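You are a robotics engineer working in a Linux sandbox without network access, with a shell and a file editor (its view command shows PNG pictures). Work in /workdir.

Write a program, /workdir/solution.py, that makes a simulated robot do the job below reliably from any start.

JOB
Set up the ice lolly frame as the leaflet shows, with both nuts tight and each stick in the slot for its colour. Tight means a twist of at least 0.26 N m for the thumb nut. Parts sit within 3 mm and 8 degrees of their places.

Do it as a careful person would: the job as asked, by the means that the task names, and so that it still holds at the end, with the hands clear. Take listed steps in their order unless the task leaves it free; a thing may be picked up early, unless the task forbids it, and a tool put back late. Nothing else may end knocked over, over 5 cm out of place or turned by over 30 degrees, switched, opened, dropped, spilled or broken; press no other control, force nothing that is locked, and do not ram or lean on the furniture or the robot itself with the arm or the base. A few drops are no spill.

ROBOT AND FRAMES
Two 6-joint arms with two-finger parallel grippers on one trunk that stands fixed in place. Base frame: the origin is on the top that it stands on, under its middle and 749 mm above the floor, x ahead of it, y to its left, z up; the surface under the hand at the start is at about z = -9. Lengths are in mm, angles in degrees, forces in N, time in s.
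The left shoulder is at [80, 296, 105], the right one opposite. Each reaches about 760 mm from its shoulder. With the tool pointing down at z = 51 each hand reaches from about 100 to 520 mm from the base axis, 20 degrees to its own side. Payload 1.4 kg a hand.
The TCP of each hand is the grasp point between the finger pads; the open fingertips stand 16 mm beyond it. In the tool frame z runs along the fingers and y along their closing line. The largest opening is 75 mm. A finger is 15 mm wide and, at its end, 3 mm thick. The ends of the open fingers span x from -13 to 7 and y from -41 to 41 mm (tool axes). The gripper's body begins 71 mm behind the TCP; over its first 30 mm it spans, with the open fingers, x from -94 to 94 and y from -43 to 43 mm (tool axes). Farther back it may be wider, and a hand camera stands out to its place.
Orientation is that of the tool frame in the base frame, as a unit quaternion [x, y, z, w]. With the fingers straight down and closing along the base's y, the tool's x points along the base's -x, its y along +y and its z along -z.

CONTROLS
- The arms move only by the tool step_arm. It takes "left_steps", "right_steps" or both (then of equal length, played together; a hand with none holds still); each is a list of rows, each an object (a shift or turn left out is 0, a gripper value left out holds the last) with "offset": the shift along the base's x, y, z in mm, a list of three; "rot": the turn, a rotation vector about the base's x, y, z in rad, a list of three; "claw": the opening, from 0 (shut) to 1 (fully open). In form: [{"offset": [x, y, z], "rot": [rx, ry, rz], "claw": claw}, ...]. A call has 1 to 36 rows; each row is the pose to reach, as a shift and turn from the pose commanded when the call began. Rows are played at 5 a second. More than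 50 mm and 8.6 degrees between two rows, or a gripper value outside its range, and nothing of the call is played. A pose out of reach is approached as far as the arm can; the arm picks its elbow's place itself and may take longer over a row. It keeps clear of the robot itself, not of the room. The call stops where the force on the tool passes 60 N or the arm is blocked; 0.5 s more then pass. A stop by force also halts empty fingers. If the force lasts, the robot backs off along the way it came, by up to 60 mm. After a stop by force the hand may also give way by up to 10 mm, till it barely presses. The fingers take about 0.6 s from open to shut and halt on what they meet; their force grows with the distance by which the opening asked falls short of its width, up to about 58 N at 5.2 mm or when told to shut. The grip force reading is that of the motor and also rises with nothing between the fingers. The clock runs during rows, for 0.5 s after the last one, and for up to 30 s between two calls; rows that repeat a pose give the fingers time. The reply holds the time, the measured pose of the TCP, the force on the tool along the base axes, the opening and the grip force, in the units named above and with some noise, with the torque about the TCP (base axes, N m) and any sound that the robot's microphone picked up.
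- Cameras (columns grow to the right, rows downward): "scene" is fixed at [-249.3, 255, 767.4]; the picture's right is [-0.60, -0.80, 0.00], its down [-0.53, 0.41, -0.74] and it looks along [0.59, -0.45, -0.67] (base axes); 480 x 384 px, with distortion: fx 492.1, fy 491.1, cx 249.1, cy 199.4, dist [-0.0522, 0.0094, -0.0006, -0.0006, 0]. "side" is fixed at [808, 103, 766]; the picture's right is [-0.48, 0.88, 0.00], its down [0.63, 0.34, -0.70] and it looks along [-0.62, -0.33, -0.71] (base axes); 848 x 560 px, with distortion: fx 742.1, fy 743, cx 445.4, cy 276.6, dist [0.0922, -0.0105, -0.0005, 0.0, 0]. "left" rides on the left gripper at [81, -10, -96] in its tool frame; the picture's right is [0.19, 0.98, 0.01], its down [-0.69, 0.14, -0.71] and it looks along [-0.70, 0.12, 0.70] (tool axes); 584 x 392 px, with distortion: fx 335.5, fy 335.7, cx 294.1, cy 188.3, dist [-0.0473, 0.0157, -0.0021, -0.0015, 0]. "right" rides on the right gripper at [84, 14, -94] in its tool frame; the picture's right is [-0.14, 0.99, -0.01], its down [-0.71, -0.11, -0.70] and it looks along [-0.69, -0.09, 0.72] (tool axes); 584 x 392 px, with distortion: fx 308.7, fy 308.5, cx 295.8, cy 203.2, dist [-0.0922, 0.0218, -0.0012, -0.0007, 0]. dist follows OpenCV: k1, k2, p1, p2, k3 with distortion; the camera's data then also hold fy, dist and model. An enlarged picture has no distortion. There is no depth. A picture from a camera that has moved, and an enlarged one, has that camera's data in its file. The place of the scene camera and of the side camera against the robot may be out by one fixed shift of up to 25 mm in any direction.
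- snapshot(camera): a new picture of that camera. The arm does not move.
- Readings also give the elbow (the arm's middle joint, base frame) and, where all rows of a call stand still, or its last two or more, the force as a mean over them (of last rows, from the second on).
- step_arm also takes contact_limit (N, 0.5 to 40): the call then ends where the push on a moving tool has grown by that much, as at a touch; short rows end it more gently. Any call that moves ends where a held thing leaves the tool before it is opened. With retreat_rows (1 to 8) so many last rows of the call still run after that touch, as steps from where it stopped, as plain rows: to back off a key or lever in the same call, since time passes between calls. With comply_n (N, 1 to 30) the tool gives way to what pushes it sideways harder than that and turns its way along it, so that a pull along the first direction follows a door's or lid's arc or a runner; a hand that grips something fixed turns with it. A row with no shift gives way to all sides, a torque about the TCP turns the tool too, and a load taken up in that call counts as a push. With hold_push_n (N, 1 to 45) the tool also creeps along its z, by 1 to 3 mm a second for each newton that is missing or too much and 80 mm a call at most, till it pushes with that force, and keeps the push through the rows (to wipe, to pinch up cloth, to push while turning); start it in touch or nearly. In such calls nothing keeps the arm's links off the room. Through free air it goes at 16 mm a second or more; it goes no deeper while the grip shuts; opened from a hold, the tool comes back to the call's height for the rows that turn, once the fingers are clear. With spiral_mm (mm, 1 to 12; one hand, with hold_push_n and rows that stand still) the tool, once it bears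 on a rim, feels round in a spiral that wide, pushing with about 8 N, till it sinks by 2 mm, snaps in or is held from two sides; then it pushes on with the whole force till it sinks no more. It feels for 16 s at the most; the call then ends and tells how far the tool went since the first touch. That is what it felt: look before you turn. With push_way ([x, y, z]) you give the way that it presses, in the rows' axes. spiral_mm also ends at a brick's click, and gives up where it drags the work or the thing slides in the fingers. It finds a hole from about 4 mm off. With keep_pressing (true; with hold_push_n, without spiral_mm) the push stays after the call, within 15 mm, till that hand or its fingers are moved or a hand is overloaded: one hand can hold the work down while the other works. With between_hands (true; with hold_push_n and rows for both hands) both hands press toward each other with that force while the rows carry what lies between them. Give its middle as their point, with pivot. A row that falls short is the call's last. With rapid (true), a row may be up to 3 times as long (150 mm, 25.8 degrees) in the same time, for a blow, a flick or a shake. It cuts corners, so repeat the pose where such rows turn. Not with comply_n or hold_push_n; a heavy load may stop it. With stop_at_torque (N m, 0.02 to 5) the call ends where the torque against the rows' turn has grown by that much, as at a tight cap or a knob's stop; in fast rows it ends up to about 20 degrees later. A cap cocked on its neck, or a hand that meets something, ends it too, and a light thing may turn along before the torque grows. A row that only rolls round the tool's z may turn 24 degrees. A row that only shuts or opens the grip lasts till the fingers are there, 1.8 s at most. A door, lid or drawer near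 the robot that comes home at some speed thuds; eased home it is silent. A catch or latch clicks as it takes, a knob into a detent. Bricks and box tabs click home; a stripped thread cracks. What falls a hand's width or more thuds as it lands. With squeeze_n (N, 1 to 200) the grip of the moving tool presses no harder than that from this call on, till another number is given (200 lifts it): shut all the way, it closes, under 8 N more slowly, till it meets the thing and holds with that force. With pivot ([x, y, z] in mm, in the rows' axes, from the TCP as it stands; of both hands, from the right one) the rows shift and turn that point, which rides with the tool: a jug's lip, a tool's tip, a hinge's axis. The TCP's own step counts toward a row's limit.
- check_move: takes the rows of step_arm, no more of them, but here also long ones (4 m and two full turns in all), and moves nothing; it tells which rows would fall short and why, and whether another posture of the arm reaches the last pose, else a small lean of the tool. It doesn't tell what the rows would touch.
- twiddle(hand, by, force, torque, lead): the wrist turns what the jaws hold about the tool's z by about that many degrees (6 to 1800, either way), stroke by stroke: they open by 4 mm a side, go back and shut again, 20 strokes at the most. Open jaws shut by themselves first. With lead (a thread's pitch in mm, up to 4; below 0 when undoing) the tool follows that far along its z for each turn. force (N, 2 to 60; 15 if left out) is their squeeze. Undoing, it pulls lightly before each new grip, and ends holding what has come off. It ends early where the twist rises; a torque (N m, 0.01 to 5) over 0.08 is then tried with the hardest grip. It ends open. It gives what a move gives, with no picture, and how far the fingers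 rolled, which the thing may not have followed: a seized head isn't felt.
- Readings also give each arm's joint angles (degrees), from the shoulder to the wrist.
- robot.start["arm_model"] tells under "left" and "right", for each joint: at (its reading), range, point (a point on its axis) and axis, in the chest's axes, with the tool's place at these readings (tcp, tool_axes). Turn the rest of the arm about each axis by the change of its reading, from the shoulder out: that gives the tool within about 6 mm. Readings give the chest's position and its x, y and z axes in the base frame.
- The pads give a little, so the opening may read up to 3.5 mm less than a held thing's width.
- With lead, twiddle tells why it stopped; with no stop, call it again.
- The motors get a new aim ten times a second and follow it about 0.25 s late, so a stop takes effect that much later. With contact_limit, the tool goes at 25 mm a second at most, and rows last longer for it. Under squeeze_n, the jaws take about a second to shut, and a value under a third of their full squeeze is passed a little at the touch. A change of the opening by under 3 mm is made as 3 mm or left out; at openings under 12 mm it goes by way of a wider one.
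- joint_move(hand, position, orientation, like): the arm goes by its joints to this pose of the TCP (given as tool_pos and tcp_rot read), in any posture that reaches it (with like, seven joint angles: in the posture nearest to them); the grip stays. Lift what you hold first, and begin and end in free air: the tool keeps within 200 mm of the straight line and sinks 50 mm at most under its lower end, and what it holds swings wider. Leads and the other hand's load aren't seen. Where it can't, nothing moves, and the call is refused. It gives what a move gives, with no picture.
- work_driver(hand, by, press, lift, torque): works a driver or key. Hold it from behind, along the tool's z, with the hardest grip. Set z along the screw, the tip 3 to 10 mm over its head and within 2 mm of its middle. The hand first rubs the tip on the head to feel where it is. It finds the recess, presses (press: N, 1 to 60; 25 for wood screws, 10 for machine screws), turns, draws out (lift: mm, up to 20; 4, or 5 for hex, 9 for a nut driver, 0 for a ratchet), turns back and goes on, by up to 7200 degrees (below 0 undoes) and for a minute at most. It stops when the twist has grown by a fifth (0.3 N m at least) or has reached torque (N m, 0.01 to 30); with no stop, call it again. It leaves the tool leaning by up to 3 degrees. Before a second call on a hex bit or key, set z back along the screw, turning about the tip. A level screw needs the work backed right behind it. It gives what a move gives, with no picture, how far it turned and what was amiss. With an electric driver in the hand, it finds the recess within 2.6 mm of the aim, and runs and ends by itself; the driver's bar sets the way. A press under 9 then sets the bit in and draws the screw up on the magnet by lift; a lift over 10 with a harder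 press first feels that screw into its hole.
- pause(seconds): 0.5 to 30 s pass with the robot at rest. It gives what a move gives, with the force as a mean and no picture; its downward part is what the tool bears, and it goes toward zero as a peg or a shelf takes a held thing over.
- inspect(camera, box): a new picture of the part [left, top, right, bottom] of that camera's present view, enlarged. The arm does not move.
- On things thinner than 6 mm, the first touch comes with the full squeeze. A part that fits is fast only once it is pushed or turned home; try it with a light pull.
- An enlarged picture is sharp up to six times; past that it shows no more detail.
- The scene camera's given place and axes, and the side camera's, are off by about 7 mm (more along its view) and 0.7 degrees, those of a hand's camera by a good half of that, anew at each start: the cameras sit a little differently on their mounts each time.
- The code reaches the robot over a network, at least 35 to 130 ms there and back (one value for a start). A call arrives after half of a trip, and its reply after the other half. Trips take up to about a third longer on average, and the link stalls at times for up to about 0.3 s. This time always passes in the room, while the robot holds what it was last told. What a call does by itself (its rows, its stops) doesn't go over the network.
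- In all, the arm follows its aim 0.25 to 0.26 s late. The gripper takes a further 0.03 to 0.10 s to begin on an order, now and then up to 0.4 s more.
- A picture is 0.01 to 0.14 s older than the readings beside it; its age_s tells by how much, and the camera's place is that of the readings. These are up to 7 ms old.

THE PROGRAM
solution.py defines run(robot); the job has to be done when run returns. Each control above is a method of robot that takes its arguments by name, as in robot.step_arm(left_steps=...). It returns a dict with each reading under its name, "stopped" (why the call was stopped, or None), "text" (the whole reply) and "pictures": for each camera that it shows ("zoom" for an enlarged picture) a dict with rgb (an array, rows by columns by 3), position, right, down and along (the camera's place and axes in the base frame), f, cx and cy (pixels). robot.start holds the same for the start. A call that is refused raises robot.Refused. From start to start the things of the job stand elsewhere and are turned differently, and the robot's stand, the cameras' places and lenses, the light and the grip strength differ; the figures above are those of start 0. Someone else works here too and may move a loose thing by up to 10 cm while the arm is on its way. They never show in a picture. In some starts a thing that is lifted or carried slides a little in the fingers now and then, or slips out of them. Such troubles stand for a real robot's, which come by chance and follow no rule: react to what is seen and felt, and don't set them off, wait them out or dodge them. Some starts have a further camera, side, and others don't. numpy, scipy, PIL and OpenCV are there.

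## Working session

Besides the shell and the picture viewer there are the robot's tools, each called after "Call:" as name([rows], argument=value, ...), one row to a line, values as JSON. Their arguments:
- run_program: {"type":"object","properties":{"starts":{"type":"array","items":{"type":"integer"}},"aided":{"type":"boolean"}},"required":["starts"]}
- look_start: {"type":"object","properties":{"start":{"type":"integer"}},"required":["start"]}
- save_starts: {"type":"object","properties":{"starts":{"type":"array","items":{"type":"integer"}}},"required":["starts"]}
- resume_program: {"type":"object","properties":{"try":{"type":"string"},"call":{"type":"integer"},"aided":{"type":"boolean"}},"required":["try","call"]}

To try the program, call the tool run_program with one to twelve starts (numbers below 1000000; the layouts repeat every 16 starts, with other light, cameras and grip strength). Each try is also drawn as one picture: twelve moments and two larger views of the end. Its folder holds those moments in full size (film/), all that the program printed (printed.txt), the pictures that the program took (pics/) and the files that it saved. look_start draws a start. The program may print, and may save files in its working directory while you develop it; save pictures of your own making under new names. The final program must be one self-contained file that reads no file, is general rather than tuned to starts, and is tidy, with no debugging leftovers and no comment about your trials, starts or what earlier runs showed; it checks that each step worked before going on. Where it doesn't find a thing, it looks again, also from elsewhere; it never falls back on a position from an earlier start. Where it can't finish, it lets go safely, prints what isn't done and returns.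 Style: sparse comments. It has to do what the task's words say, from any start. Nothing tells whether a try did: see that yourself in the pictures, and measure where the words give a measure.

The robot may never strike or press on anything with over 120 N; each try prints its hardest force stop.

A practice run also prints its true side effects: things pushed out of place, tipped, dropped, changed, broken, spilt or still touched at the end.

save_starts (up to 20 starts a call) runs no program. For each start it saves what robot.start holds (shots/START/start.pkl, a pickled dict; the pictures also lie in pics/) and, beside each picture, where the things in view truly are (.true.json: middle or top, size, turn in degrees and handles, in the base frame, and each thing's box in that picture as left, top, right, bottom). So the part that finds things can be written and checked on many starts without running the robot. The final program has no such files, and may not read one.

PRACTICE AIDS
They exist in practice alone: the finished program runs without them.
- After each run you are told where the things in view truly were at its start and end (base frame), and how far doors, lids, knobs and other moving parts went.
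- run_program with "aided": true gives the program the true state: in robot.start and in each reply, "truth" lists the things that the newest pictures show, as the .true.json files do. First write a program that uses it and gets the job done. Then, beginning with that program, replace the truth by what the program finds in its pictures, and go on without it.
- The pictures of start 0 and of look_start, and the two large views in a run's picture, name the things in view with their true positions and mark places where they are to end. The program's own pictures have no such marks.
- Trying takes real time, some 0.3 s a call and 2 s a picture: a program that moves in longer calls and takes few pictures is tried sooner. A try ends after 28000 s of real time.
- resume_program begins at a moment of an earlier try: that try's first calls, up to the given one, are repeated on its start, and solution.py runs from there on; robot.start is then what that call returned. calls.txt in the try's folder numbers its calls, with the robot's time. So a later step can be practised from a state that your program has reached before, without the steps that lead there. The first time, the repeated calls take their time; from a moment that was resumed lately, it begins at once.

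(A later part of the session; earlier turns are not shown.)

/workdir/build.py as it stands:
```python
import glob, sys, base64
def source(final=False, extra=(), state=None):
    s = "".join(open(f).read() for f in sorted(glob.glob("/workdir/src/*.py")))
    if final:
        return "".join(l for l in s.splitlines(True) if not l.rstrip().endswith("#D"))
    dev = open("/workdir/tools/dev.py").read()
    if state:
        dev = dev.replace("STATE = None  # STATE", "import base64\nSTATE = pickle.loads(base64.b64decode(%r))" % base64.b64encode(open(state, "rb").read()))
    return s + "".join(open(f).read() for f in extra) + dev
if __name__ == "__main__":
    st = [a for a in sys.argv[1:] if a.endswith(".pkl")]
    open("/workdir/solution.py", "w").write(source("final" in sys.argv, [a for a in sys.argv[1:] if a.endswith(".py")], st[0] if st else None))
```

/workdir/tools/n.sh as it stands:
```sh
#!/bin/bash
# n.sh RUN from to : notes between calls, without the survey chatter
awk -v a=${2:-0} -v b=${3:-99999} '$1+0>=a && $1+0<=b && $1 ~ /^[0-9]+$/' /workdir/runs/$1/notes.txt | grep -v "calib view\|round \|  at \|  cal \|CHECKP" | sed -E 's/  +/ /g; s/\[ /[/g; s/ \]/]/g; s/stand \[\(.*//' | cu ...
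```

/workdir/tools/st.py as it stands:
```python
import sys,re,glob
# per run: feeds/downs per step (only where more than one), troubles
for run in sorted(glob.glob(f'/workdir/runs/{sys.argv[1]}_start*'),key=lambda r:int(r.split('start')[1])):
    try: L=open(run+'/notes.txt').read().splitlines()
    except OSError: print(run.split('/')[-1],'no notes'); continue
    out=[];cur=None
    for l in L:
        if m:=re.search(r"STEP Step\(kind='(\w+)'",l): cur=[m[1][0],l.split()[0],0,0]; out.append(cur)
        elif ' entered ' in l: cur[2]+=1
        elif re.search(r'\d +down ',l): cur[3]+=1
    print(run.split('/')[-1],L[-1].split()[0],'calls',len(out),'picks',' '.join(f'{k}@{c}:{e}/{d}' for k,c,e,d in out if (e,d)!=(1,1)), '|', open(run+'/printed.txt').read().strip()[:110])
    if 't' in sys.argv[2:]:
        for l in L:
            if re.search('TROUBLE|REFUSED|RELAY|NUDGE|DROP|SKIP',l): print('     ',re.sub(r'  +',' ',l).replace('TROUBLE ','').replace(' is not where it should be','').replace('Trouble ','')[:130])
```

```bash
cd /workdir && cat src/c_vision.py
```

```text
# ---------------------------------------------------------------- vision

class View:
    """A picture of a hand camera, with the state of its arm."""

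    def __init__(self, picture, arm):
        self.rgb, self.f, self.centre = picture["rgb"], picture["f"], np.array([picture["cx"], picture["cy"]])
        self.size = np.array(self.rgb.shape[1::-1])
        self.arm, self.play, self.hand = arm, arm.play, hand_solids(arm.width)
        self.q = arm.solve(picture_pose(picture) @ inv(arm.mount), arm.q, arm.chain)[0]
        self.pose = arm.true_chain(self.q, self.play)[0] @ arm.eye()

    def project(self, points):
        local = carry(inv(self.pose), points)
        depth = np.maximum(local[..., 2], 1)
        return local[..., :2] / depth[..., None] * self.f + self.centre, depth

    def inside(self, pixels, border=3):
        return ((pixels > border) & (pixels < self.size - 1 - border)).all(-1)

    def rays(self, pixels):
        return np.c_[(pixels - self.centre) / self.f, np.ones(len(pixels))]

    def on_level(self, pixels, z):
        rays = self.rays(pixels) @ self.pose[:3, :3].T
        return self.pose[:3, 3] + rays * (z - self.pose[2, 3]) / np.minimum(rays[:, 2:], -0.01)

    def at(self, image, pixels):
        x, y = np.moveaxis(np.clip(pixels + 0.5, 0, self.size - 1).astype(int), -1, 0)
        return image[y, x]

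    def behind_hand(self, points):
        eye = self.arm.eye()
        local = carry(eye @ inv(self.pose), points)
        return np.any([solid.hides(eye[:3, 3], local, 1.2 if self.arm.calibrated else 4) for solid in self.hand], 0)

    @cached_property
    def clear(self):
        """Where the picture shows the room and not the hand."""
        grid = np.stack(np.meshgrid(*(np.arange(2, n, 5) for n in self.size)), -1)
        hidden = self.behind_hand(carry(self.pose, 400 * self.rays(grid.reshape(-1, 2))))
        return cv2.resize(np.uint8(hidden.reshape(grid.shape[:2])), tuple(self.size.tolist())) == 0

    @property
    def smooth(self):
        return cv2.GaussianBlur(self.rgb.astype(np.float32), (0, 0), 0.9)

    @cached_property
    def paint(self):
        """For each colour, how clearly each pixel has it."""
        hue, saturation, value = cv2.split(cv2.cvtColor(self.smooth / 255, cv2.COLOR_RGB2HSV))
        strong = np.clip((saturation - 0.35) / 0.2, 0, 1) * (value > 0.1)
        width = {"red": 18, "yellow": 14, "green": 45, "blue": 30}
        return {name: np.float16(strong * np.clip((width[name] - abs((hue - h + 180) % 360 - 180)) / 6, 0, 1))
                for name, h in HUES.items()}

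    @cached_property
    def edge_distance(self):
        """Distance to the nearest edge in quarter pixels, for each of twelve directions."""
        gx, gy = (cv2.Sobel(self.smooth, cv2.CV_32F, i, 1 - i) for i in (1, 0))
        best = (gx ** 2 + gy ** 2).argmax(2)[..., None]
        gx, gy = (np.take_along_axis(g, best, 2)[..., 0] * 8 for g in (gx, gy))
        noise = max(float(np.percentile(np.hypot(gx, gy), 35)), 20)
        edges = cv2.Canny(gx.astype(np.int16), gy.astype(np.int16), 2.2 * noise, 4 * noise, L2gradient=True) > 0
        along = np.degrees(np.arctan2(gy, gx)) + 90
        masks = (np.uint8(~(edges & (abs((along - a + 90) % 180 - 90) < 19))) for a in range(0, 180, 15))
        return np.array([cv2.convertScaleAbs(cv2.distanceTransform(mask, cv2.DIST_L2, 3), alpha=4) for mask in masks])

    def trace(self, edges, moves=np.eye(4)):
        """Pixels, directions and pixels per mm of edge samples."""
        pixels, depth = self.project(carry(moves, edges[:, :3]))
        along = self.project(carry(moves, edges[:, :3] + 0.1 * edges[:, 3:6]))[0] - pixels
        return pixels, along / (norm(along, axis=-1, keepdims=True) + 1e-9), self.f / depth

    def agreement(self, edges, reach, moves=np.eye(4)):
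        pixels, along, zoom = self.trace(edges, moves)
        x, y = np.moveaxis(np.clip(pixels + 0.5, 0, self.size - 1).astype(int), -1, 0)
        distance = self.edge_distance[np.round(heading(along) / 15).astype(int) % 12, y, x] / 4
        return np.where(self.inside(pixels), 1 - np.minimum(distance / np.hypot(reach, (0.45 + edges[:, 6]) * zoom), 1) ** 2, 0.25)

    def match(self, edges, reach):
        """Finds the picture's edge across each sample: the samples found, their pixels, normals and spreads."""
        pixels, along, zoom = self.trace(edges)
        normals, slack = along[:, ::-1] * (-1, 1), edges[:, 6] * zoom
        steps = np.arange(-12, 12.1, 0.5)
        grid = pixels[:, None] + steps[:, None] * normals[:, None]
        image = self.rgb.astype(np.float32)
        profile = sum(cv2.remap(image, np.float32(grid + shift * along[:, None]), None, cv2.INTER_LINEAR,
                                borderMode=cv2.BORDER_REPLICATE) for shift in (-1.2, 0, 1.2)) / 3
        slope = norm(gaussian_filter1d(profile, 1.5, axis=1, order=1), axis=2)
        before, peak, after = slope[:, :-2], slope[:, 1:-1], slope[:, 2:]
        near = steps[1:-1] / np.hypot(reach, 1.5 * slack)[:, None]
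        merit = np.sqrt(peak) * np.exp(-near ** 2) * ((peak > before) & (peak >= after) & (peak > 1.3) & (abs(near) < 1.3))
        found = np.flatnonzero(merit.max(1) > 0)
        best = merit.argmax(1)[found]
        a, b, c = before[found, best], peak[found, best], after[found, best]
        offset = steps[best + 1] + 0.25 * (a - c) / (a - 2 * b + c)
        return found, pixels[found] + offset[:, None] * normals[found], normals[found], np.hypot(0.25, slack[found])

    def residuals(self, points, pixels, normals, spread, reach=0):
        """Robustly weighted misses of matched points, and their slopes against a shift of each point."""
        now, depth = self.project(points)
        miss = ((now - pixels) * normals).sum(1)
        slope = np.c_[self.f * normals, -((now - self.centre) * normals).sum(1)] / depth[:, None] @ self.pose[:3, :3].T
        weight = 0.4 / spread / np.sqrt(1 + miss ** 2 / (spread ** 2 + (reach / 3) ** 2))
        return miss * weight, slope * weight[:, None]


def about(origin, points, slope):
    """Slopes against a shift and a turn about the origin."""
    return np.c_[slope, np.radians(np.cross(points - origin, slope))]


class World:
    """What stands on the table, and how it is told from pictures."""

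    def __init__(self):
        self.things, self.scale = [], 1.0
        self.random = np.random.default_rng(1)

    def all(self, kind):
        return [thing for thing in self.things if thing.kind == kind]

    def size(self, thing):
        return 1.0 if thing.kind == "leaflet" else self.scale

    def placing(self, thing):
        return thing.pose @ np.diag([self.size(thing)] * 3 + [1])

    def corners(self, thing):
        return carry(self.placing(thing), np.vstack([solid.corners for solid in thing.solids]))

    def middle(self, thing):
        return self.corners(thing).mean(0)

    def rests(self, kind):
        return [frame(rest[:3, 3] * (self.scale - 1)) @ rest for rest, _ in RESTS[kind]]

    def hidden(self, eye, points, things, grow):
        hidden = np.zeros(len(points), bool)
        for thing in things:
            local = carry(inv(self.placing(thing)), np.vstack([eye, points]))
            for solid in thing.solids:
                hidden |= solid.hides(local[0], local[1:], grow)
        return hidden

    def outline(self, view, thing, alone=False):
        """The edge samples that the view should show of a thing and of what rests on it."""
        parts = [thing] + [t for t in self.things if t.base is thing and not alone]
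        return np.vstack([self.own_outline(view, part, self.things) for part in parts])

    def own_outline(self, view, thing, others):
        eye, placing = view.pose[:3, 3], self.placing(thing)
        edges = np.vstack([solid.edges(carry(inv(placing), [eye])[0]) for solid in thing.solids] + thing.marks)
        edges = np.c_[carry(placing, edges[:, :3]), edges[:, 3:6] @ thing.pose[:3, :3].T, edges[:, 6]]
        edges = edges[view.inside(view.project(edges[:, :3])[0])]
        if len(edges):
            edges = edges[~(view.behind_hand(edges[:, :3]) | self.hidden(eye, edges[:, :3], [thing], -0.1))]
            edges = edges[~self.hidden(eye, edges[:, :3], [other for other in others if other is not thing], 0.8)]
        return edges

    def best_views(self, views, thing, count):
        return sorted(views, key=lambda view: -len(self.outline(view, thing)) / norm((view.pose - thing.pose)[:3, 3]))[:count]

    def quality(self, views, thing):
        """The share of a thing's outline that the views bear out; None if they hardly show its place."""
        marks = np.concatenate([view.agreement(self.outline(view, thing), 2) for view in views])
        return marks.mean() if len(marks) >= 20 else None

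    def search(self, clouds, pivot, root):
        """The motion, about the pivot and within the spread given by root, that best lays samples on edges."""
        clouds = [(view, self.random.permutation(edges)[:max(50, 170 // len(clouds))]) for view, edges in clouds]

        def moves(z):
            return pivot @ twist(z @ root.T) @ inv(pivot)

        def score(z, reach):
            move = moves(z)
            marks = np.concatenate([view.agreement(edges, reach, move) for view, edges in clouds], -1)
            return marks.mean(-1) - 0.003 * (z ** 2).sum(-1)

        drift = 1000 * np.concatenate([view.trace(edges, moves(np.eye(6) / 1000))[0] - view.trace(edges)[0]
                                       for view, edges in clouds], 1)
        ways, gains, _ = np.linalg.svd(drift.reshape(6, -1) / np.sqrt(drift.shape[1]), full_matrices=False)
        reach = 3.0
        while (count := np.maximum(1, 6 * gains / reach).prod()) > 3000:
            reach *= 1.2
        z = np.vstack([np.zeros(6), 1.3 * self.random.normal(size=(int(100 + 2 * count), 6)) * (gains > reach / 6) @ ways.T])
        marks = score(z, 1.5 * reach)
        marks[0] = 1
        keep = int(np.clip(count / 20, 6, 60))
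        while reach > 0.7:
            z = z[np.argsort(-marks)[:keep]]
            steps = self.random.normal(size=(len(z), 36, 6)) * np.minimum(0.4, 0.45 * reach / (gains + 1e-6)) @ ways.T
            steps[:, 0] = 0
            marks = score(z[:, None] + steps, max(2, 1.2 * reach))
            z, marks = z + steps[np.arange(len(z)), marks.argmax(1)], marks.max(1)
            reach, keep = 0.72 * reach, max(4, int(0.7 * keep))
        return moves(z[marks.argmax()])

    def fit(self, views, thing, spread, pivot=None, alone=False):
        """Moves a thing to where the views show it, within the spread of shifts and turns about the pivot."""
        pivot, prior, spread = thing.pose if pivot is None else pivot, thing.pose, np.array(spread, float)
        clouds = [(view, edges) for view in views if len(edges := self.outline(view, thing)) >= 8]
        if not clouds:
            return 0
        thing.pose = self.search(clouds, pivot, np.diag(spread)) @ prior
        axes = np.kron(np.eye(2), pivot[:3, :3])
        for reach in (3.5, 2.5, 1.5):
            matches = []
            for view, _ in clouds:
                if len(edges := self.outline(view, thing, alone)):
                    found, *seen = view.match(edges, reach)
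                    matches.append((view, carry(inv(thing.pose), edges[found, :3]), seen))
            for _ in range(4):
                x = untwist(inv(pivot) @ thing.pose @ inv(prior) @ pivot)
                curve, pull = np.diag(spread ** -2), x / spread ** 2
                for view, local, seen in matches:
                    points = carry(thing.pose, local)
                    miss, slope = view.residuals(points, *seen, reach)
                    slope = about((pivot @ twist(x))[:3, 3], points, slope) @ axes
                    curve, pull = curve + slope.T @ slope, pull + slope.T @ miss
                thing.pose = pivot @ twist(x - np.linalg.solve(curve, pull)) @ inv(pivot) @ prior
        thing.sd = np.sqrt(np.diag(inv(curve)))  #D
        return self.quality(views, thing) or 0

    def fit_around(self, views, thing, spread):
        """Fits about the thing's middle; where its pattern repeats, also at the neighbouring matches."""
        pitch, fits = 100.6 if thing.kind == "leaflet" else 42 * self.scale, []
        steps = (0, -1, 1, -2, 2) if thing.kind in (*PLATES, "leaflet", "stand") else (0,)
        for thing.pose in thing.pose @ frame(np.outer(steps, (pitch, 0, 0))):
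            pivot = frame(self.middle(thing), (0, 0, heading(thing.pose[:3, 0])))
            fits.append((self.fit(views, thing, spread, pivot), thing.pose))
        quality, thing.pose = max(fits, key=first)
        return quality

    def scan(self, view, kind, places, attitudes):
        """Poses within 30 mm of the places, in any of the attitudes, where the view's edges suggest a part; best first."""
        steps = np.arange(-30, 30, 3)
        moves, found = frame([(x, y, 0) for x in steps for y in steps]), []
        for place in places:
            best = (0, None)
            for pose in frame(place) @ attitudes:
                edges = self.own_outline(view, Thing(kind, pose), [])
                if len(edges) >= 25:
                    marks = view.agreement(self.random.permutation(edges)[:60], 4, moves).mean(1)
                    best = max(best, (marks.max(), moves[marks.argmax()] @ pose), key=first)
            found.append(best)
        return [pose for mark, pose in sorted(found, key=first, reverse=True) if mark > 0.45]

    def spots(self, views, kind, colour, grid):
        """Places on the grid where the views show the dark or coloured patch of a small part, best first."""
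        total, count = np.zeros(grid.shape[:2]), np.zeros(grid.shape[:2])
        if kind == "stick":
            inner, outer = np.array([(0, 0, z) for z in range(46, 104, 5)]), np.array([(0, 0, z) for z in (24, 112, 118)])
        else:
            z, r_in, r_out = (77, 9, 16.5) if kind == "mould" else (13, 9, 24)
            inner, outer = ring(0, z, r_in)[::3, :3], ring(0, z, r_out)[::4, :3]
        for view in views:
            near = view.inside(view.project(grid + self.scale * inner[0])[0])
            if not near.any():
                continue
            pixels, depth = view.project(grid[near][:, None] + self.scale * np.vstack([inner, outer]))
            seen = (view.inside(pixels) & view.at(view.clear, pixels) & (depth < 1.9 * view.f)).all(-1)
            values = view.at(view.paint[colour] if colour else view.smooth.max(2), pixels)
            within, around = values[..., :len(inner)], values[..., len(inner):]
            if colour:
                mark = within.mean(-1) - 0.5 * around.mean(-1)
            else:
                mark = 1 - np.percentile(within, 80, axis=-1) / (np.percentile(around, 25, axis=-1) + 1)
            total[near] += seen * np.maximum(mark, 0)
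            count[near] += seen
        marks = total / (count + 0.7)
        peaks = (marks == maximum_filter(marks, 9)) & (marks > (0.25 if colour else 0.12))
        return grid[peaks][np.argsort(-marks[peaks])]


class Calibration:
    """Fits the errors of one arm, the kit's scale and the places of the things to that arm's pictures."""

    def __init__(self, world, arm, anchored):
        self.world, self.arm, self.anchored = world, arm, anchored
        self.views, self.matches, self.jitter = [], [], np.zeros((0, 6))
        self.covariance = np.diag(SPREAD ** 2)
        self.anchors = {thing: thing.pose for thing in world.things}

    def cameras(self, views, jitter):
        """Camera poses, and their shifts and turns (own axes) against the arm's errors and the joints' jitter."""
        q, play = np.array([view.q for view in views]) + jitter, np.array([view.play for view in views])

        def poses(change):
            errors = self.arm.errors + change[6:]
            return self.arm.true_chain(q + change[:6], play, errors)[0] @ self.arm.eye(errors)

        now = poses(np.zeros(6 + SPREAD.size))
        slopes = 1000 * np.stack([untwist(inv(now) @ poses(change)) for change in np.eye(6 + SPREAD.size) / 1000], -1)
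        return now, slopes[..., 6:], slopes[..., :6]

    def landmarks(self):
        return [thing for thing in self.world.things if thing.kind != "holder" and not thing.base]

    def measure(self, view, reach):
        matches = []
        for thing in self.landmarks():
            edges = self.world.outline(view, thing)
            if len(edges) >= 12 and view.agreement(edges, reach + 1).mean() > 0.4:
                found, *seen = view.match(edges, reach)
                matches.append((thing, carry(inv(self.world.placing(thing)), edges[found, :3]), seen))
        return matches

    def add(self, view):
        """Takes a picture in if the known things are found in it."""
        edges = np.vstack([self.world.outline(view, thing) for thing in self.landmarks()])
        if len(edges) < 60:
            return False
        slope, expected = self.cameras([view], 0)[1][0], view.pose
        loose = 3 if len(self.views) < 3 else 0.7
        root = np.linalg.cholesky(slope @ self.covariance @ slope.T + np.diag([loose] * 3 + [loose / 5] * 3) ** 2)
        move = self.world.search([(view, edges)], view.pose, root)
        view.pose = inv(move) @ view.pose
        edges = np.vstack([self.world.outline(view, thing) for thing in self.landmarks()])
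        note("calib view", len(self.views), len(edges), view.agreement(edges, 3).mean(), untwist(inv(expected) @ view.pose))  #D
        if len(edges) < 60 or view.agreement(edges, 3).mean() < 0.55:
            view.pose = expected
            return False
        self.views.append(view)
        self.jitter = np.vstack([self.jitter, np.zeros(6)])
        self.matches.append(self.measure(view, 3))
        self.adjust((300, 30, 3))
        self.matches[-1] = self.measure(view, 2)
        self.adjust((2, 1))
        return True

    def polish(self):
        self.matches = [self.measure(view, 1.8) for view in self.views]
        self.adjust((1, 0, 0))

    def adjust(self, reaches):
        world, things, n = self.world, self.landmarks(), SPREAD.size
        first_view = n + 1 + 3 * len(things)
        spread = np.r_[SPREAD, 1e-5 if self.anchored else 0.05, np.full(3 * len(things), 0.7 if self.anchored else 20),
                       np.full(self.jitter.size, 0.05)]
        for reach in reaches:
            poses, by_error, by_jitter = self.cameras(self.views, self.jitter)
            strayed = [np.r_[(t.pose - self.anchors[t])[:2, 3], untwist(t.pose @ inv(self.anchors[t]))[5]]
                       if self.anchored else np.zeros(3) for t in things]
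            curve = np.diag(spread ** -2)
            pull = curve @ np.r_[self.arm.errors, 0 if self.anchored else world.scale - 1, np.ravel(strayed), self.jitter.ravel()]
            for i, (view, matches) in enumerate(zip(self.views, self.matches)):
                view.pose = poses[i]
                for thing, local, seen in matches:
                    points, origin = carry(world.placing(thing), local), thing.pose[:3, 3]
                    miss, slope = view.residuals(points, *seen, reach)
                    camera = -about(view.pose[:3, 3], points, slope) @ np.kron(np.eye(2), view.pose[:3, :3])
                    growth = (slope * (points - origin)).sum(1) / world.scale * (thing.kind != "leaflet")
                    rows = np.c_[camera @ by_error[i], growth, about(origin, points, slope)[:, (0, 1, 5)], camera @ by_jitter[i]]
                    at = np.r_[:n + 1, n + 1 + 3 * things.index(thing) + np.arange(3), first_view + 6 * i + np.arange(6)]
                    curve[np.ix_(at, at)] += rows.T @ rows
                    pull[at] += rows.T @ miss
            covariance = inv(curve)
            step = -covariance @ pull
            self.covariance = covariance[:n, :n]
            self.arm.errors = self.arm.errors + step[:n]
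            world.scale += step[n]
            self.jitter = self.jitter + step[first_view:].reshape(-1, 6)
            for thing, (x, y, yaw) in zip(things, step[n + 1:first_view].reshape(-1, 3)):
                origin = thing.pose[:3, 3]
                thing.pose = frame(origin + (x, y, 0), (0, 0, yaw)) @ frame(-origin) @ thing.pose
        for view, pose in zip(self.views, self.cameras(self.views, self.jitter)[0]):
            view.pose = pose
```

```bash
cd /workdir && python3 tools/st.py 020 t | cut -c1-200; tools/n.sh 023_start15 127 150 200 | head -12
```

```text
020_start20 91 calls 2 picks r@45:0/0 r@87:0/0 | Stopped: the rack cannot be taken up where it lies. Not done: rack (1), mould (6), cover (1), nut (2), tighten
      57 Lost the rack
      87 Hopeless the rack cannot be taken up where it lies
      87 SKIP Step(kind='rack', colour=None, x=0, z=64, entry=114.4) the rack cannot be taken up where it lies
020_start21 170 calls 4 picks r@44:0/0 r@63:0/0 r@121:0/0 r@166:0/0 | Stopped: the rack cannot be taken up where it lies. Not done: rack (1), mould (6), cover (1), nut (2), tighten
      52 Lost the rack
      78 Lost the rack
      91 the right arm fell short
      136 Lost the rack
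      166 Hopeless the rack cannot be taken up where it lies
      166 SKIP Step(kind='rack', colour=None, x=0, z=64, entry=114.4) the rack cannot be taken up where it lies
020_start22 655 calls 21 picks r@47:1/2 m@99:0/0 m@235:0/0 c@236:1/2 n@293:0/0 n@341:0/0 s@366:6/1 s@419:0/0 s@485:0/0 s@555:0/0 s@556:0/0 s@557:3/1 s@589:0/0 s@653:0/0 | The frame is set up.
      111 DROP mould [ 367.76 -197.07 213. ]
      114 Lost the mould
      235 Hopeless the mould cannot be taken up where it lies
      235 SKIP Step(kind='mould', colour=None, x=np.float64(-105.0), z=14, entry=74) the mould cannot be taken up where it lies
      305 DROP nut [ 358.46 -474.78 145.14]
      308 Lost the nut
      341 Hopeless the nut cannot be taken up where it lies
      341 SKIP Step(kind='nut', colour=None, x=143, z=107.6, entry=114.4) the nut cannot be taken up where it lies
      432 Lost the stand
      448 Lost the stand
      494 DROP red stick [ 259.14 -319.46 203.39]
      497 Lost the red stick
      555 Hopeless the red stick cannot be taken up where it lies
      555 SKIP Step(kind='stick', colour='red', x=np.float64(-21.0), z=39, entry=101) the red stick cannot be taken up where it lies
      556 Hopeless the red stick cannot be taken up where it lies
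      556 SKIP Step(kind='stick', colour='red', x=np.float64(21.0), z=39, entry=101) the red stick cannot be taken up where it lies
      599 DROP yellow stick [ 348.39 -315.83 201.14]
      602 Lost the yellow stick
      653 Hopeless the yellow stick cannot be taken up where it lies
      653 SKIP Step(kind='stick', colour='yellow', x=np.float64(105.0), z=39, entry=101) the yellow stick cannot be taken up where it li
020_start25 1157 calls 23 picks r@50:1/2 m@82:0/0 m@248:0/0 m@262:0/0 c@304:10/2 n@379:0/0 n@449:0/0 n@493:0/0 s@900:0/0 s@973:7/1 s@1103:0/0 s@1155:0/0 | The frame is set up.
      91 DROP mould [ 348.66 -274.07 158.58]
      94 Lost the mould
      248 RELAY 0.00 [ 274.53 -320.38 11.86 -72.33 59.23 80.9 ]
      268 the right hand met something
      346 the cover does not go in
      387 DROP nut [ 160.39 -398.76 58.66]
      390 Lost the nut
      461 DROP nut [ 354.53 -378.27 141.96]
      464 Lost the nut
      515 Lost the nut
      910 DROP green stick [ 372.28 -360.05 217.03]
      913 Lost the green stick
      972 Hopeless the green stick was not found again
      972 SKIP Step(kind='stick', colour='green', x=np.float64(-63.0), z=39, entry=101) the green stick was not found again
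      1028 the yellow stick does not go in
      1113 DROP red stick [ 342.37 -321.83 232.51]
      1116 Lost the red stick
      1155 Hopeless the red stick cannot be taken up where it lies
      1155 SKIP Step(kind='stick', colour='red', x=np.float64(105.0), z=39, entry=101) the red stick cannot be taken up where it lies
020_start26 819 calls 25 picks r@45:0/0 m@90:0/0 m@163:0/0 m@242:0/0 m@297:0/0 m@314:0/0 m@353:0/0 c@390:2/1 n@428:0/0 n@499:2/2 s@536:0/0 s@610:0/0 s@732:0/0 s@817:0/0 | The frame is set up.
      51 Lost the rack
      100 DROP mould [229.15 48.48 202.39]
      103 Lost the mould
      173 DROP mould [ 328.6 -102.49 217.13]
      176 Lost the mould
      248 the right hand met something
      299 Lost the mould
      314 RELAY 0.03 [123.64 -33.45 12.94 58.59 68.08 -65.53]
      353 RELAY 0.05 [ 95.13 -50.62 12.94 26.51 80.55 -29.65]
      439 DROP nut [ 270.58 -548.9 130.84]
      442 Lost the nut
      545 DROP green stick [ 299.42 -412.36 203.71]
      548 Lost the green stick
      621 DROP yellow stick [ 412.99 -314.98 166.02]
      624 Lost the yellow stick
      683 Hopeless the yellow stick was not found again
      683 SKIP Step(kind='stick', colour='yellow', x=np.float64(-63.0), z=39, entry=101) the yellow stick was not found again
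      742 DROP yellow stick [ 388.13 -321.95 238.04]
      745 Lost the yellow stick
      816 Hopeless the yellow stick was not found again
      816 SKIP Step(kind='stick', colour='yellow', x=np.float64(63.0), z=39, entry=101) the yellow stick was not found again
      817 Hopeless the green stick cannot be taken up where it lies
      817 SKIP Step(kind='stick', colour='green', x=np.float64(105.0), z=39, entry=101) the green stick cannot be taken up where it lies
020_start27 734 calls 20 picks m@73:0/0 m@217:0/0 m@286:0/0 c@325:1/2 n@359:0/0 n@440:0/0 s@441:0/0 s@534:1/2 s@562:2/1 s@615:0/0 | The frame is set up.
      82 DROP mould [ 291.1 -259.31 157.78]
      85 Lost the mould
      229 DROP mould [361.58 -99.61 154.48]
      232 Lost the mould
      286 RELAY 0.07 [ 168.94 -251.96 11.64 -53.32 70.87 59.64]
      370 DROP nut [ 365.19 -285.16 141.15]
      373 Lost the nut
      440 Hopeless the nut cannot be taken up where it lies
      440 SKIP Step(kind='nut', colour=None, x=143, z=107.6, entry=114.4) the nut cannot be taken up where it lies
      452 DROP red stick [ 353.3 -202.5 227.67]
      456 Lost the red stick
      533 Hopeless the red stick was not found again
      533 SKIP Step(kind='stick', colour='red', x=np.float64(-105.0), z=39, entry=101) the red stick was not found again
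      626 DROP green stick [ 128.73 -441.96 135.04]
      629 Lost the green stick
      708 Hopeless the green stick was not found again
      708 SKIP Step(kind='stick', colour='green', x=np.float64(63.0), z=39, entry=101) the green stick was not found again
020_start29 962 calls 27 picks r@70:1/2 m@124:0/0 m@196:0/0 m@270:0/0 m@357:0/0 m@372:0/0 m@392:0/0 m@411:0/0 m@431:0/0 m@450:0/0 m@469:0/0 m@489:0/0 m@508:0/0 c@516:2/1 n@557:0/0 n@657:0/0 n@699:0/0 
      133 DROP mould [ 254.82 -130.34 197.71]
      136 Lost the mould
      195 Hopeless the mould was not found again
      195 SKIP Step(kind='mould', colour=None, x=np.float64(63.0), z=14, entry=74) the mould was not found again
      207 DROP mould [299.63 -50.32 211.13]
      210 Lost the mould
      280 DROP mould [234.02 110.67 149.04]
      283 Lost the mould
      357 RELAY 0.00 [ 176.92 -337.46 13.19 -64.35 64.67 71.97]
      379 the right hand met something
      398 the right hand met something
      418 the right hand met something
      437 the right hand met something
      456 the right hand met something
      475 the right hand met something
      495 the right hand met something
      515 the right hand met something
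      515 SKIP Step(kind='mould', colour=None, x=np.float64(-105.0), z=14, entry=74) the right hand met something
      569 DROP nut [ 156.94 -534.41 101.53]
      572 Lost the nut
      656 Hopeless the nut was not found again
      656 SKIP Step(kind='nut', colour=None, x=-143, z=107.6, entry=114.4) the nut was not found again
      667 DROP nut [ 369.26 -448.02 130.1 ]
      670 Lost the nut
      699 Hopeless the nut cannot be taken up where it lies
      699 SKIP Step(kind='nut', colour=None, x=143, z=107.6, entry=114.4) the nut cannot be taken up where it lies
      713 Lost the stand
      729 Lost the stand
      805 Hopeless the red stick was not found again
      805 SKIP Step(kind='stick', colour='red', x=np.float64(-105.0), z=39, entry=101) the red stick was not found again
020_start30 909 calls 23 picks m@76:0/0 m@145:0/0 m@214:0/0 m@305:0/0 m@343:0/0 n@374:0/0 n@471:0/0 s@472:0/0 s@558:0/0 s@645:0/0 s@743:0/0 s@832:0/0 s@833:0/0 s@834:0/0 | The frame is set up.
      87 DROP mould [104.2 -86.07 150.74]
      90 Lost the mould
      156 DROP mould [ 315.98 -101.87 226.25]
      159 Lost the mould
      224 DROP mould [275.51 93.97 142.51]
      227 Lost the mould
      305 RELAY 0.09 [ 219.6 -384.11 12.8 -63.7 65.07 71.25]
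      343 Hopeless the mould cannot be taken up where it lies
      343 SKIP Step(kind='mould', colour=None, x=np.float64(-105.0), z=14, entry=74) the mould cannot be taken up where it lies
      384 DROP nut [ 265.37 -448.27 184.9 ]
      387 Lost the nut
      471 Hopeless the nut cannot be taken up where it lies
      471 SKIP Step(kind='nut', colour=None, x=143, z=107.6, entry=114.4) the nut cannot be taken up where it lies
      480 DROP green stick [ 287.74 -439.83 139.12]
      483 Lost the green stick
      557 Hopeless the green stick was not found again
      557 SKIP Step(kind='stick', colour='green', x=np.float64(-105.0), z=39, entry=101) the green stick was not found again
      569 DROP yellow stick [ 367.49 -235.94 199.08]
      572 Lost the yellow stick
      655 DROP red stick [ 310.22 -284. 237.93]
      658 Lost the red stick
      742 Hopeless the red stick was not found again
      742 SKIP Step(kind='stick', colour='red', x=np.float64(-21.0), z=39, entry=101) the red stick was not found again
      751 DROP red stick [ 219.11 -439. 119.64]
      754 Lost the red stick
      832 Hopeless the red stick cannot be taken up where it lies
      832 SKIP Step(kind='stick', colour='red', x=np.float64(21.0), z=39, entry=101) the red stick cannot be taken up where it lies
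      833 Hopeless the yellow stick cannot be taken up where it lies
      833 SKIP Step(kind='stick', colour='yellow', x=np.float64(63.0), z=39, entry=101) the yellow stick cannot be taken up where it lie
      840 Lost the green stick
      907 Hopeless the green stick was not found again
      907 SKIP Step(kind='stick', colour='green', x=np.float64(105.0), z=39, entry=101) the green stick was not found again
127 seated 0.18 [-0.09 0.03 -1.78 0.26 0.08 0.]
127 TRUE lolly mould [307.0, 35.0, 49.0] -105.00 tilt 0 [7.0, 90.0] off [-8.9 -42.5 -5.4] 
132 again mould 120 10 [0.74, 0.74]
138 close 0.85 [295.34 354.82 -0.07 -0.04 0.28 -1.7]
138 TRUE lolly mould [291.0, 357.0, 34.0] -94.00 tilt 0 [-8.0, 75.0] off [-4.7 2.1 -7.1] 
138 STEP Step(kind='mould', colour=None, x=np.float64(63.0), z=14, entry=74) [0.44, 0.0, 0.41, 0.0, 0.4, 0.0, 0.42, 0.0, 0.41, 0.0]
138 pick mould left [295.67 354.83 -0. 0. 0. -1.7] tilt 20.00
140 sight mould 0.89 [0.42 -0.72 0.33 -0. -0. 0.]
142 sight mould 0.85 [-0.04 0.11 0. -0. 0. 0.]
144 sight mould 0.84 [-0.36 0.23 0.03 -0. 0. 0.]
144 settle 0 [-0.5 -0. -1.21 -0.47 0.03 -1.21]
145 shut 34.40 [0.34 0.5 -0.93 0.14 0.06 -0.23] [-0.28 -0.42 0.63 0.01 0. 0.04]
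```

```bash
cd /workdir && python3 build.py && python3 tools/lint.py; df -h /workdir | tail -1; du -sh runs
```

```text
never used []
unknown attrs []
1851 lines; long: [914, 1321, 1501, 1509, 1722]
/dev/vda        252G  4.9G   77G   7% /
3.3G	runs
```

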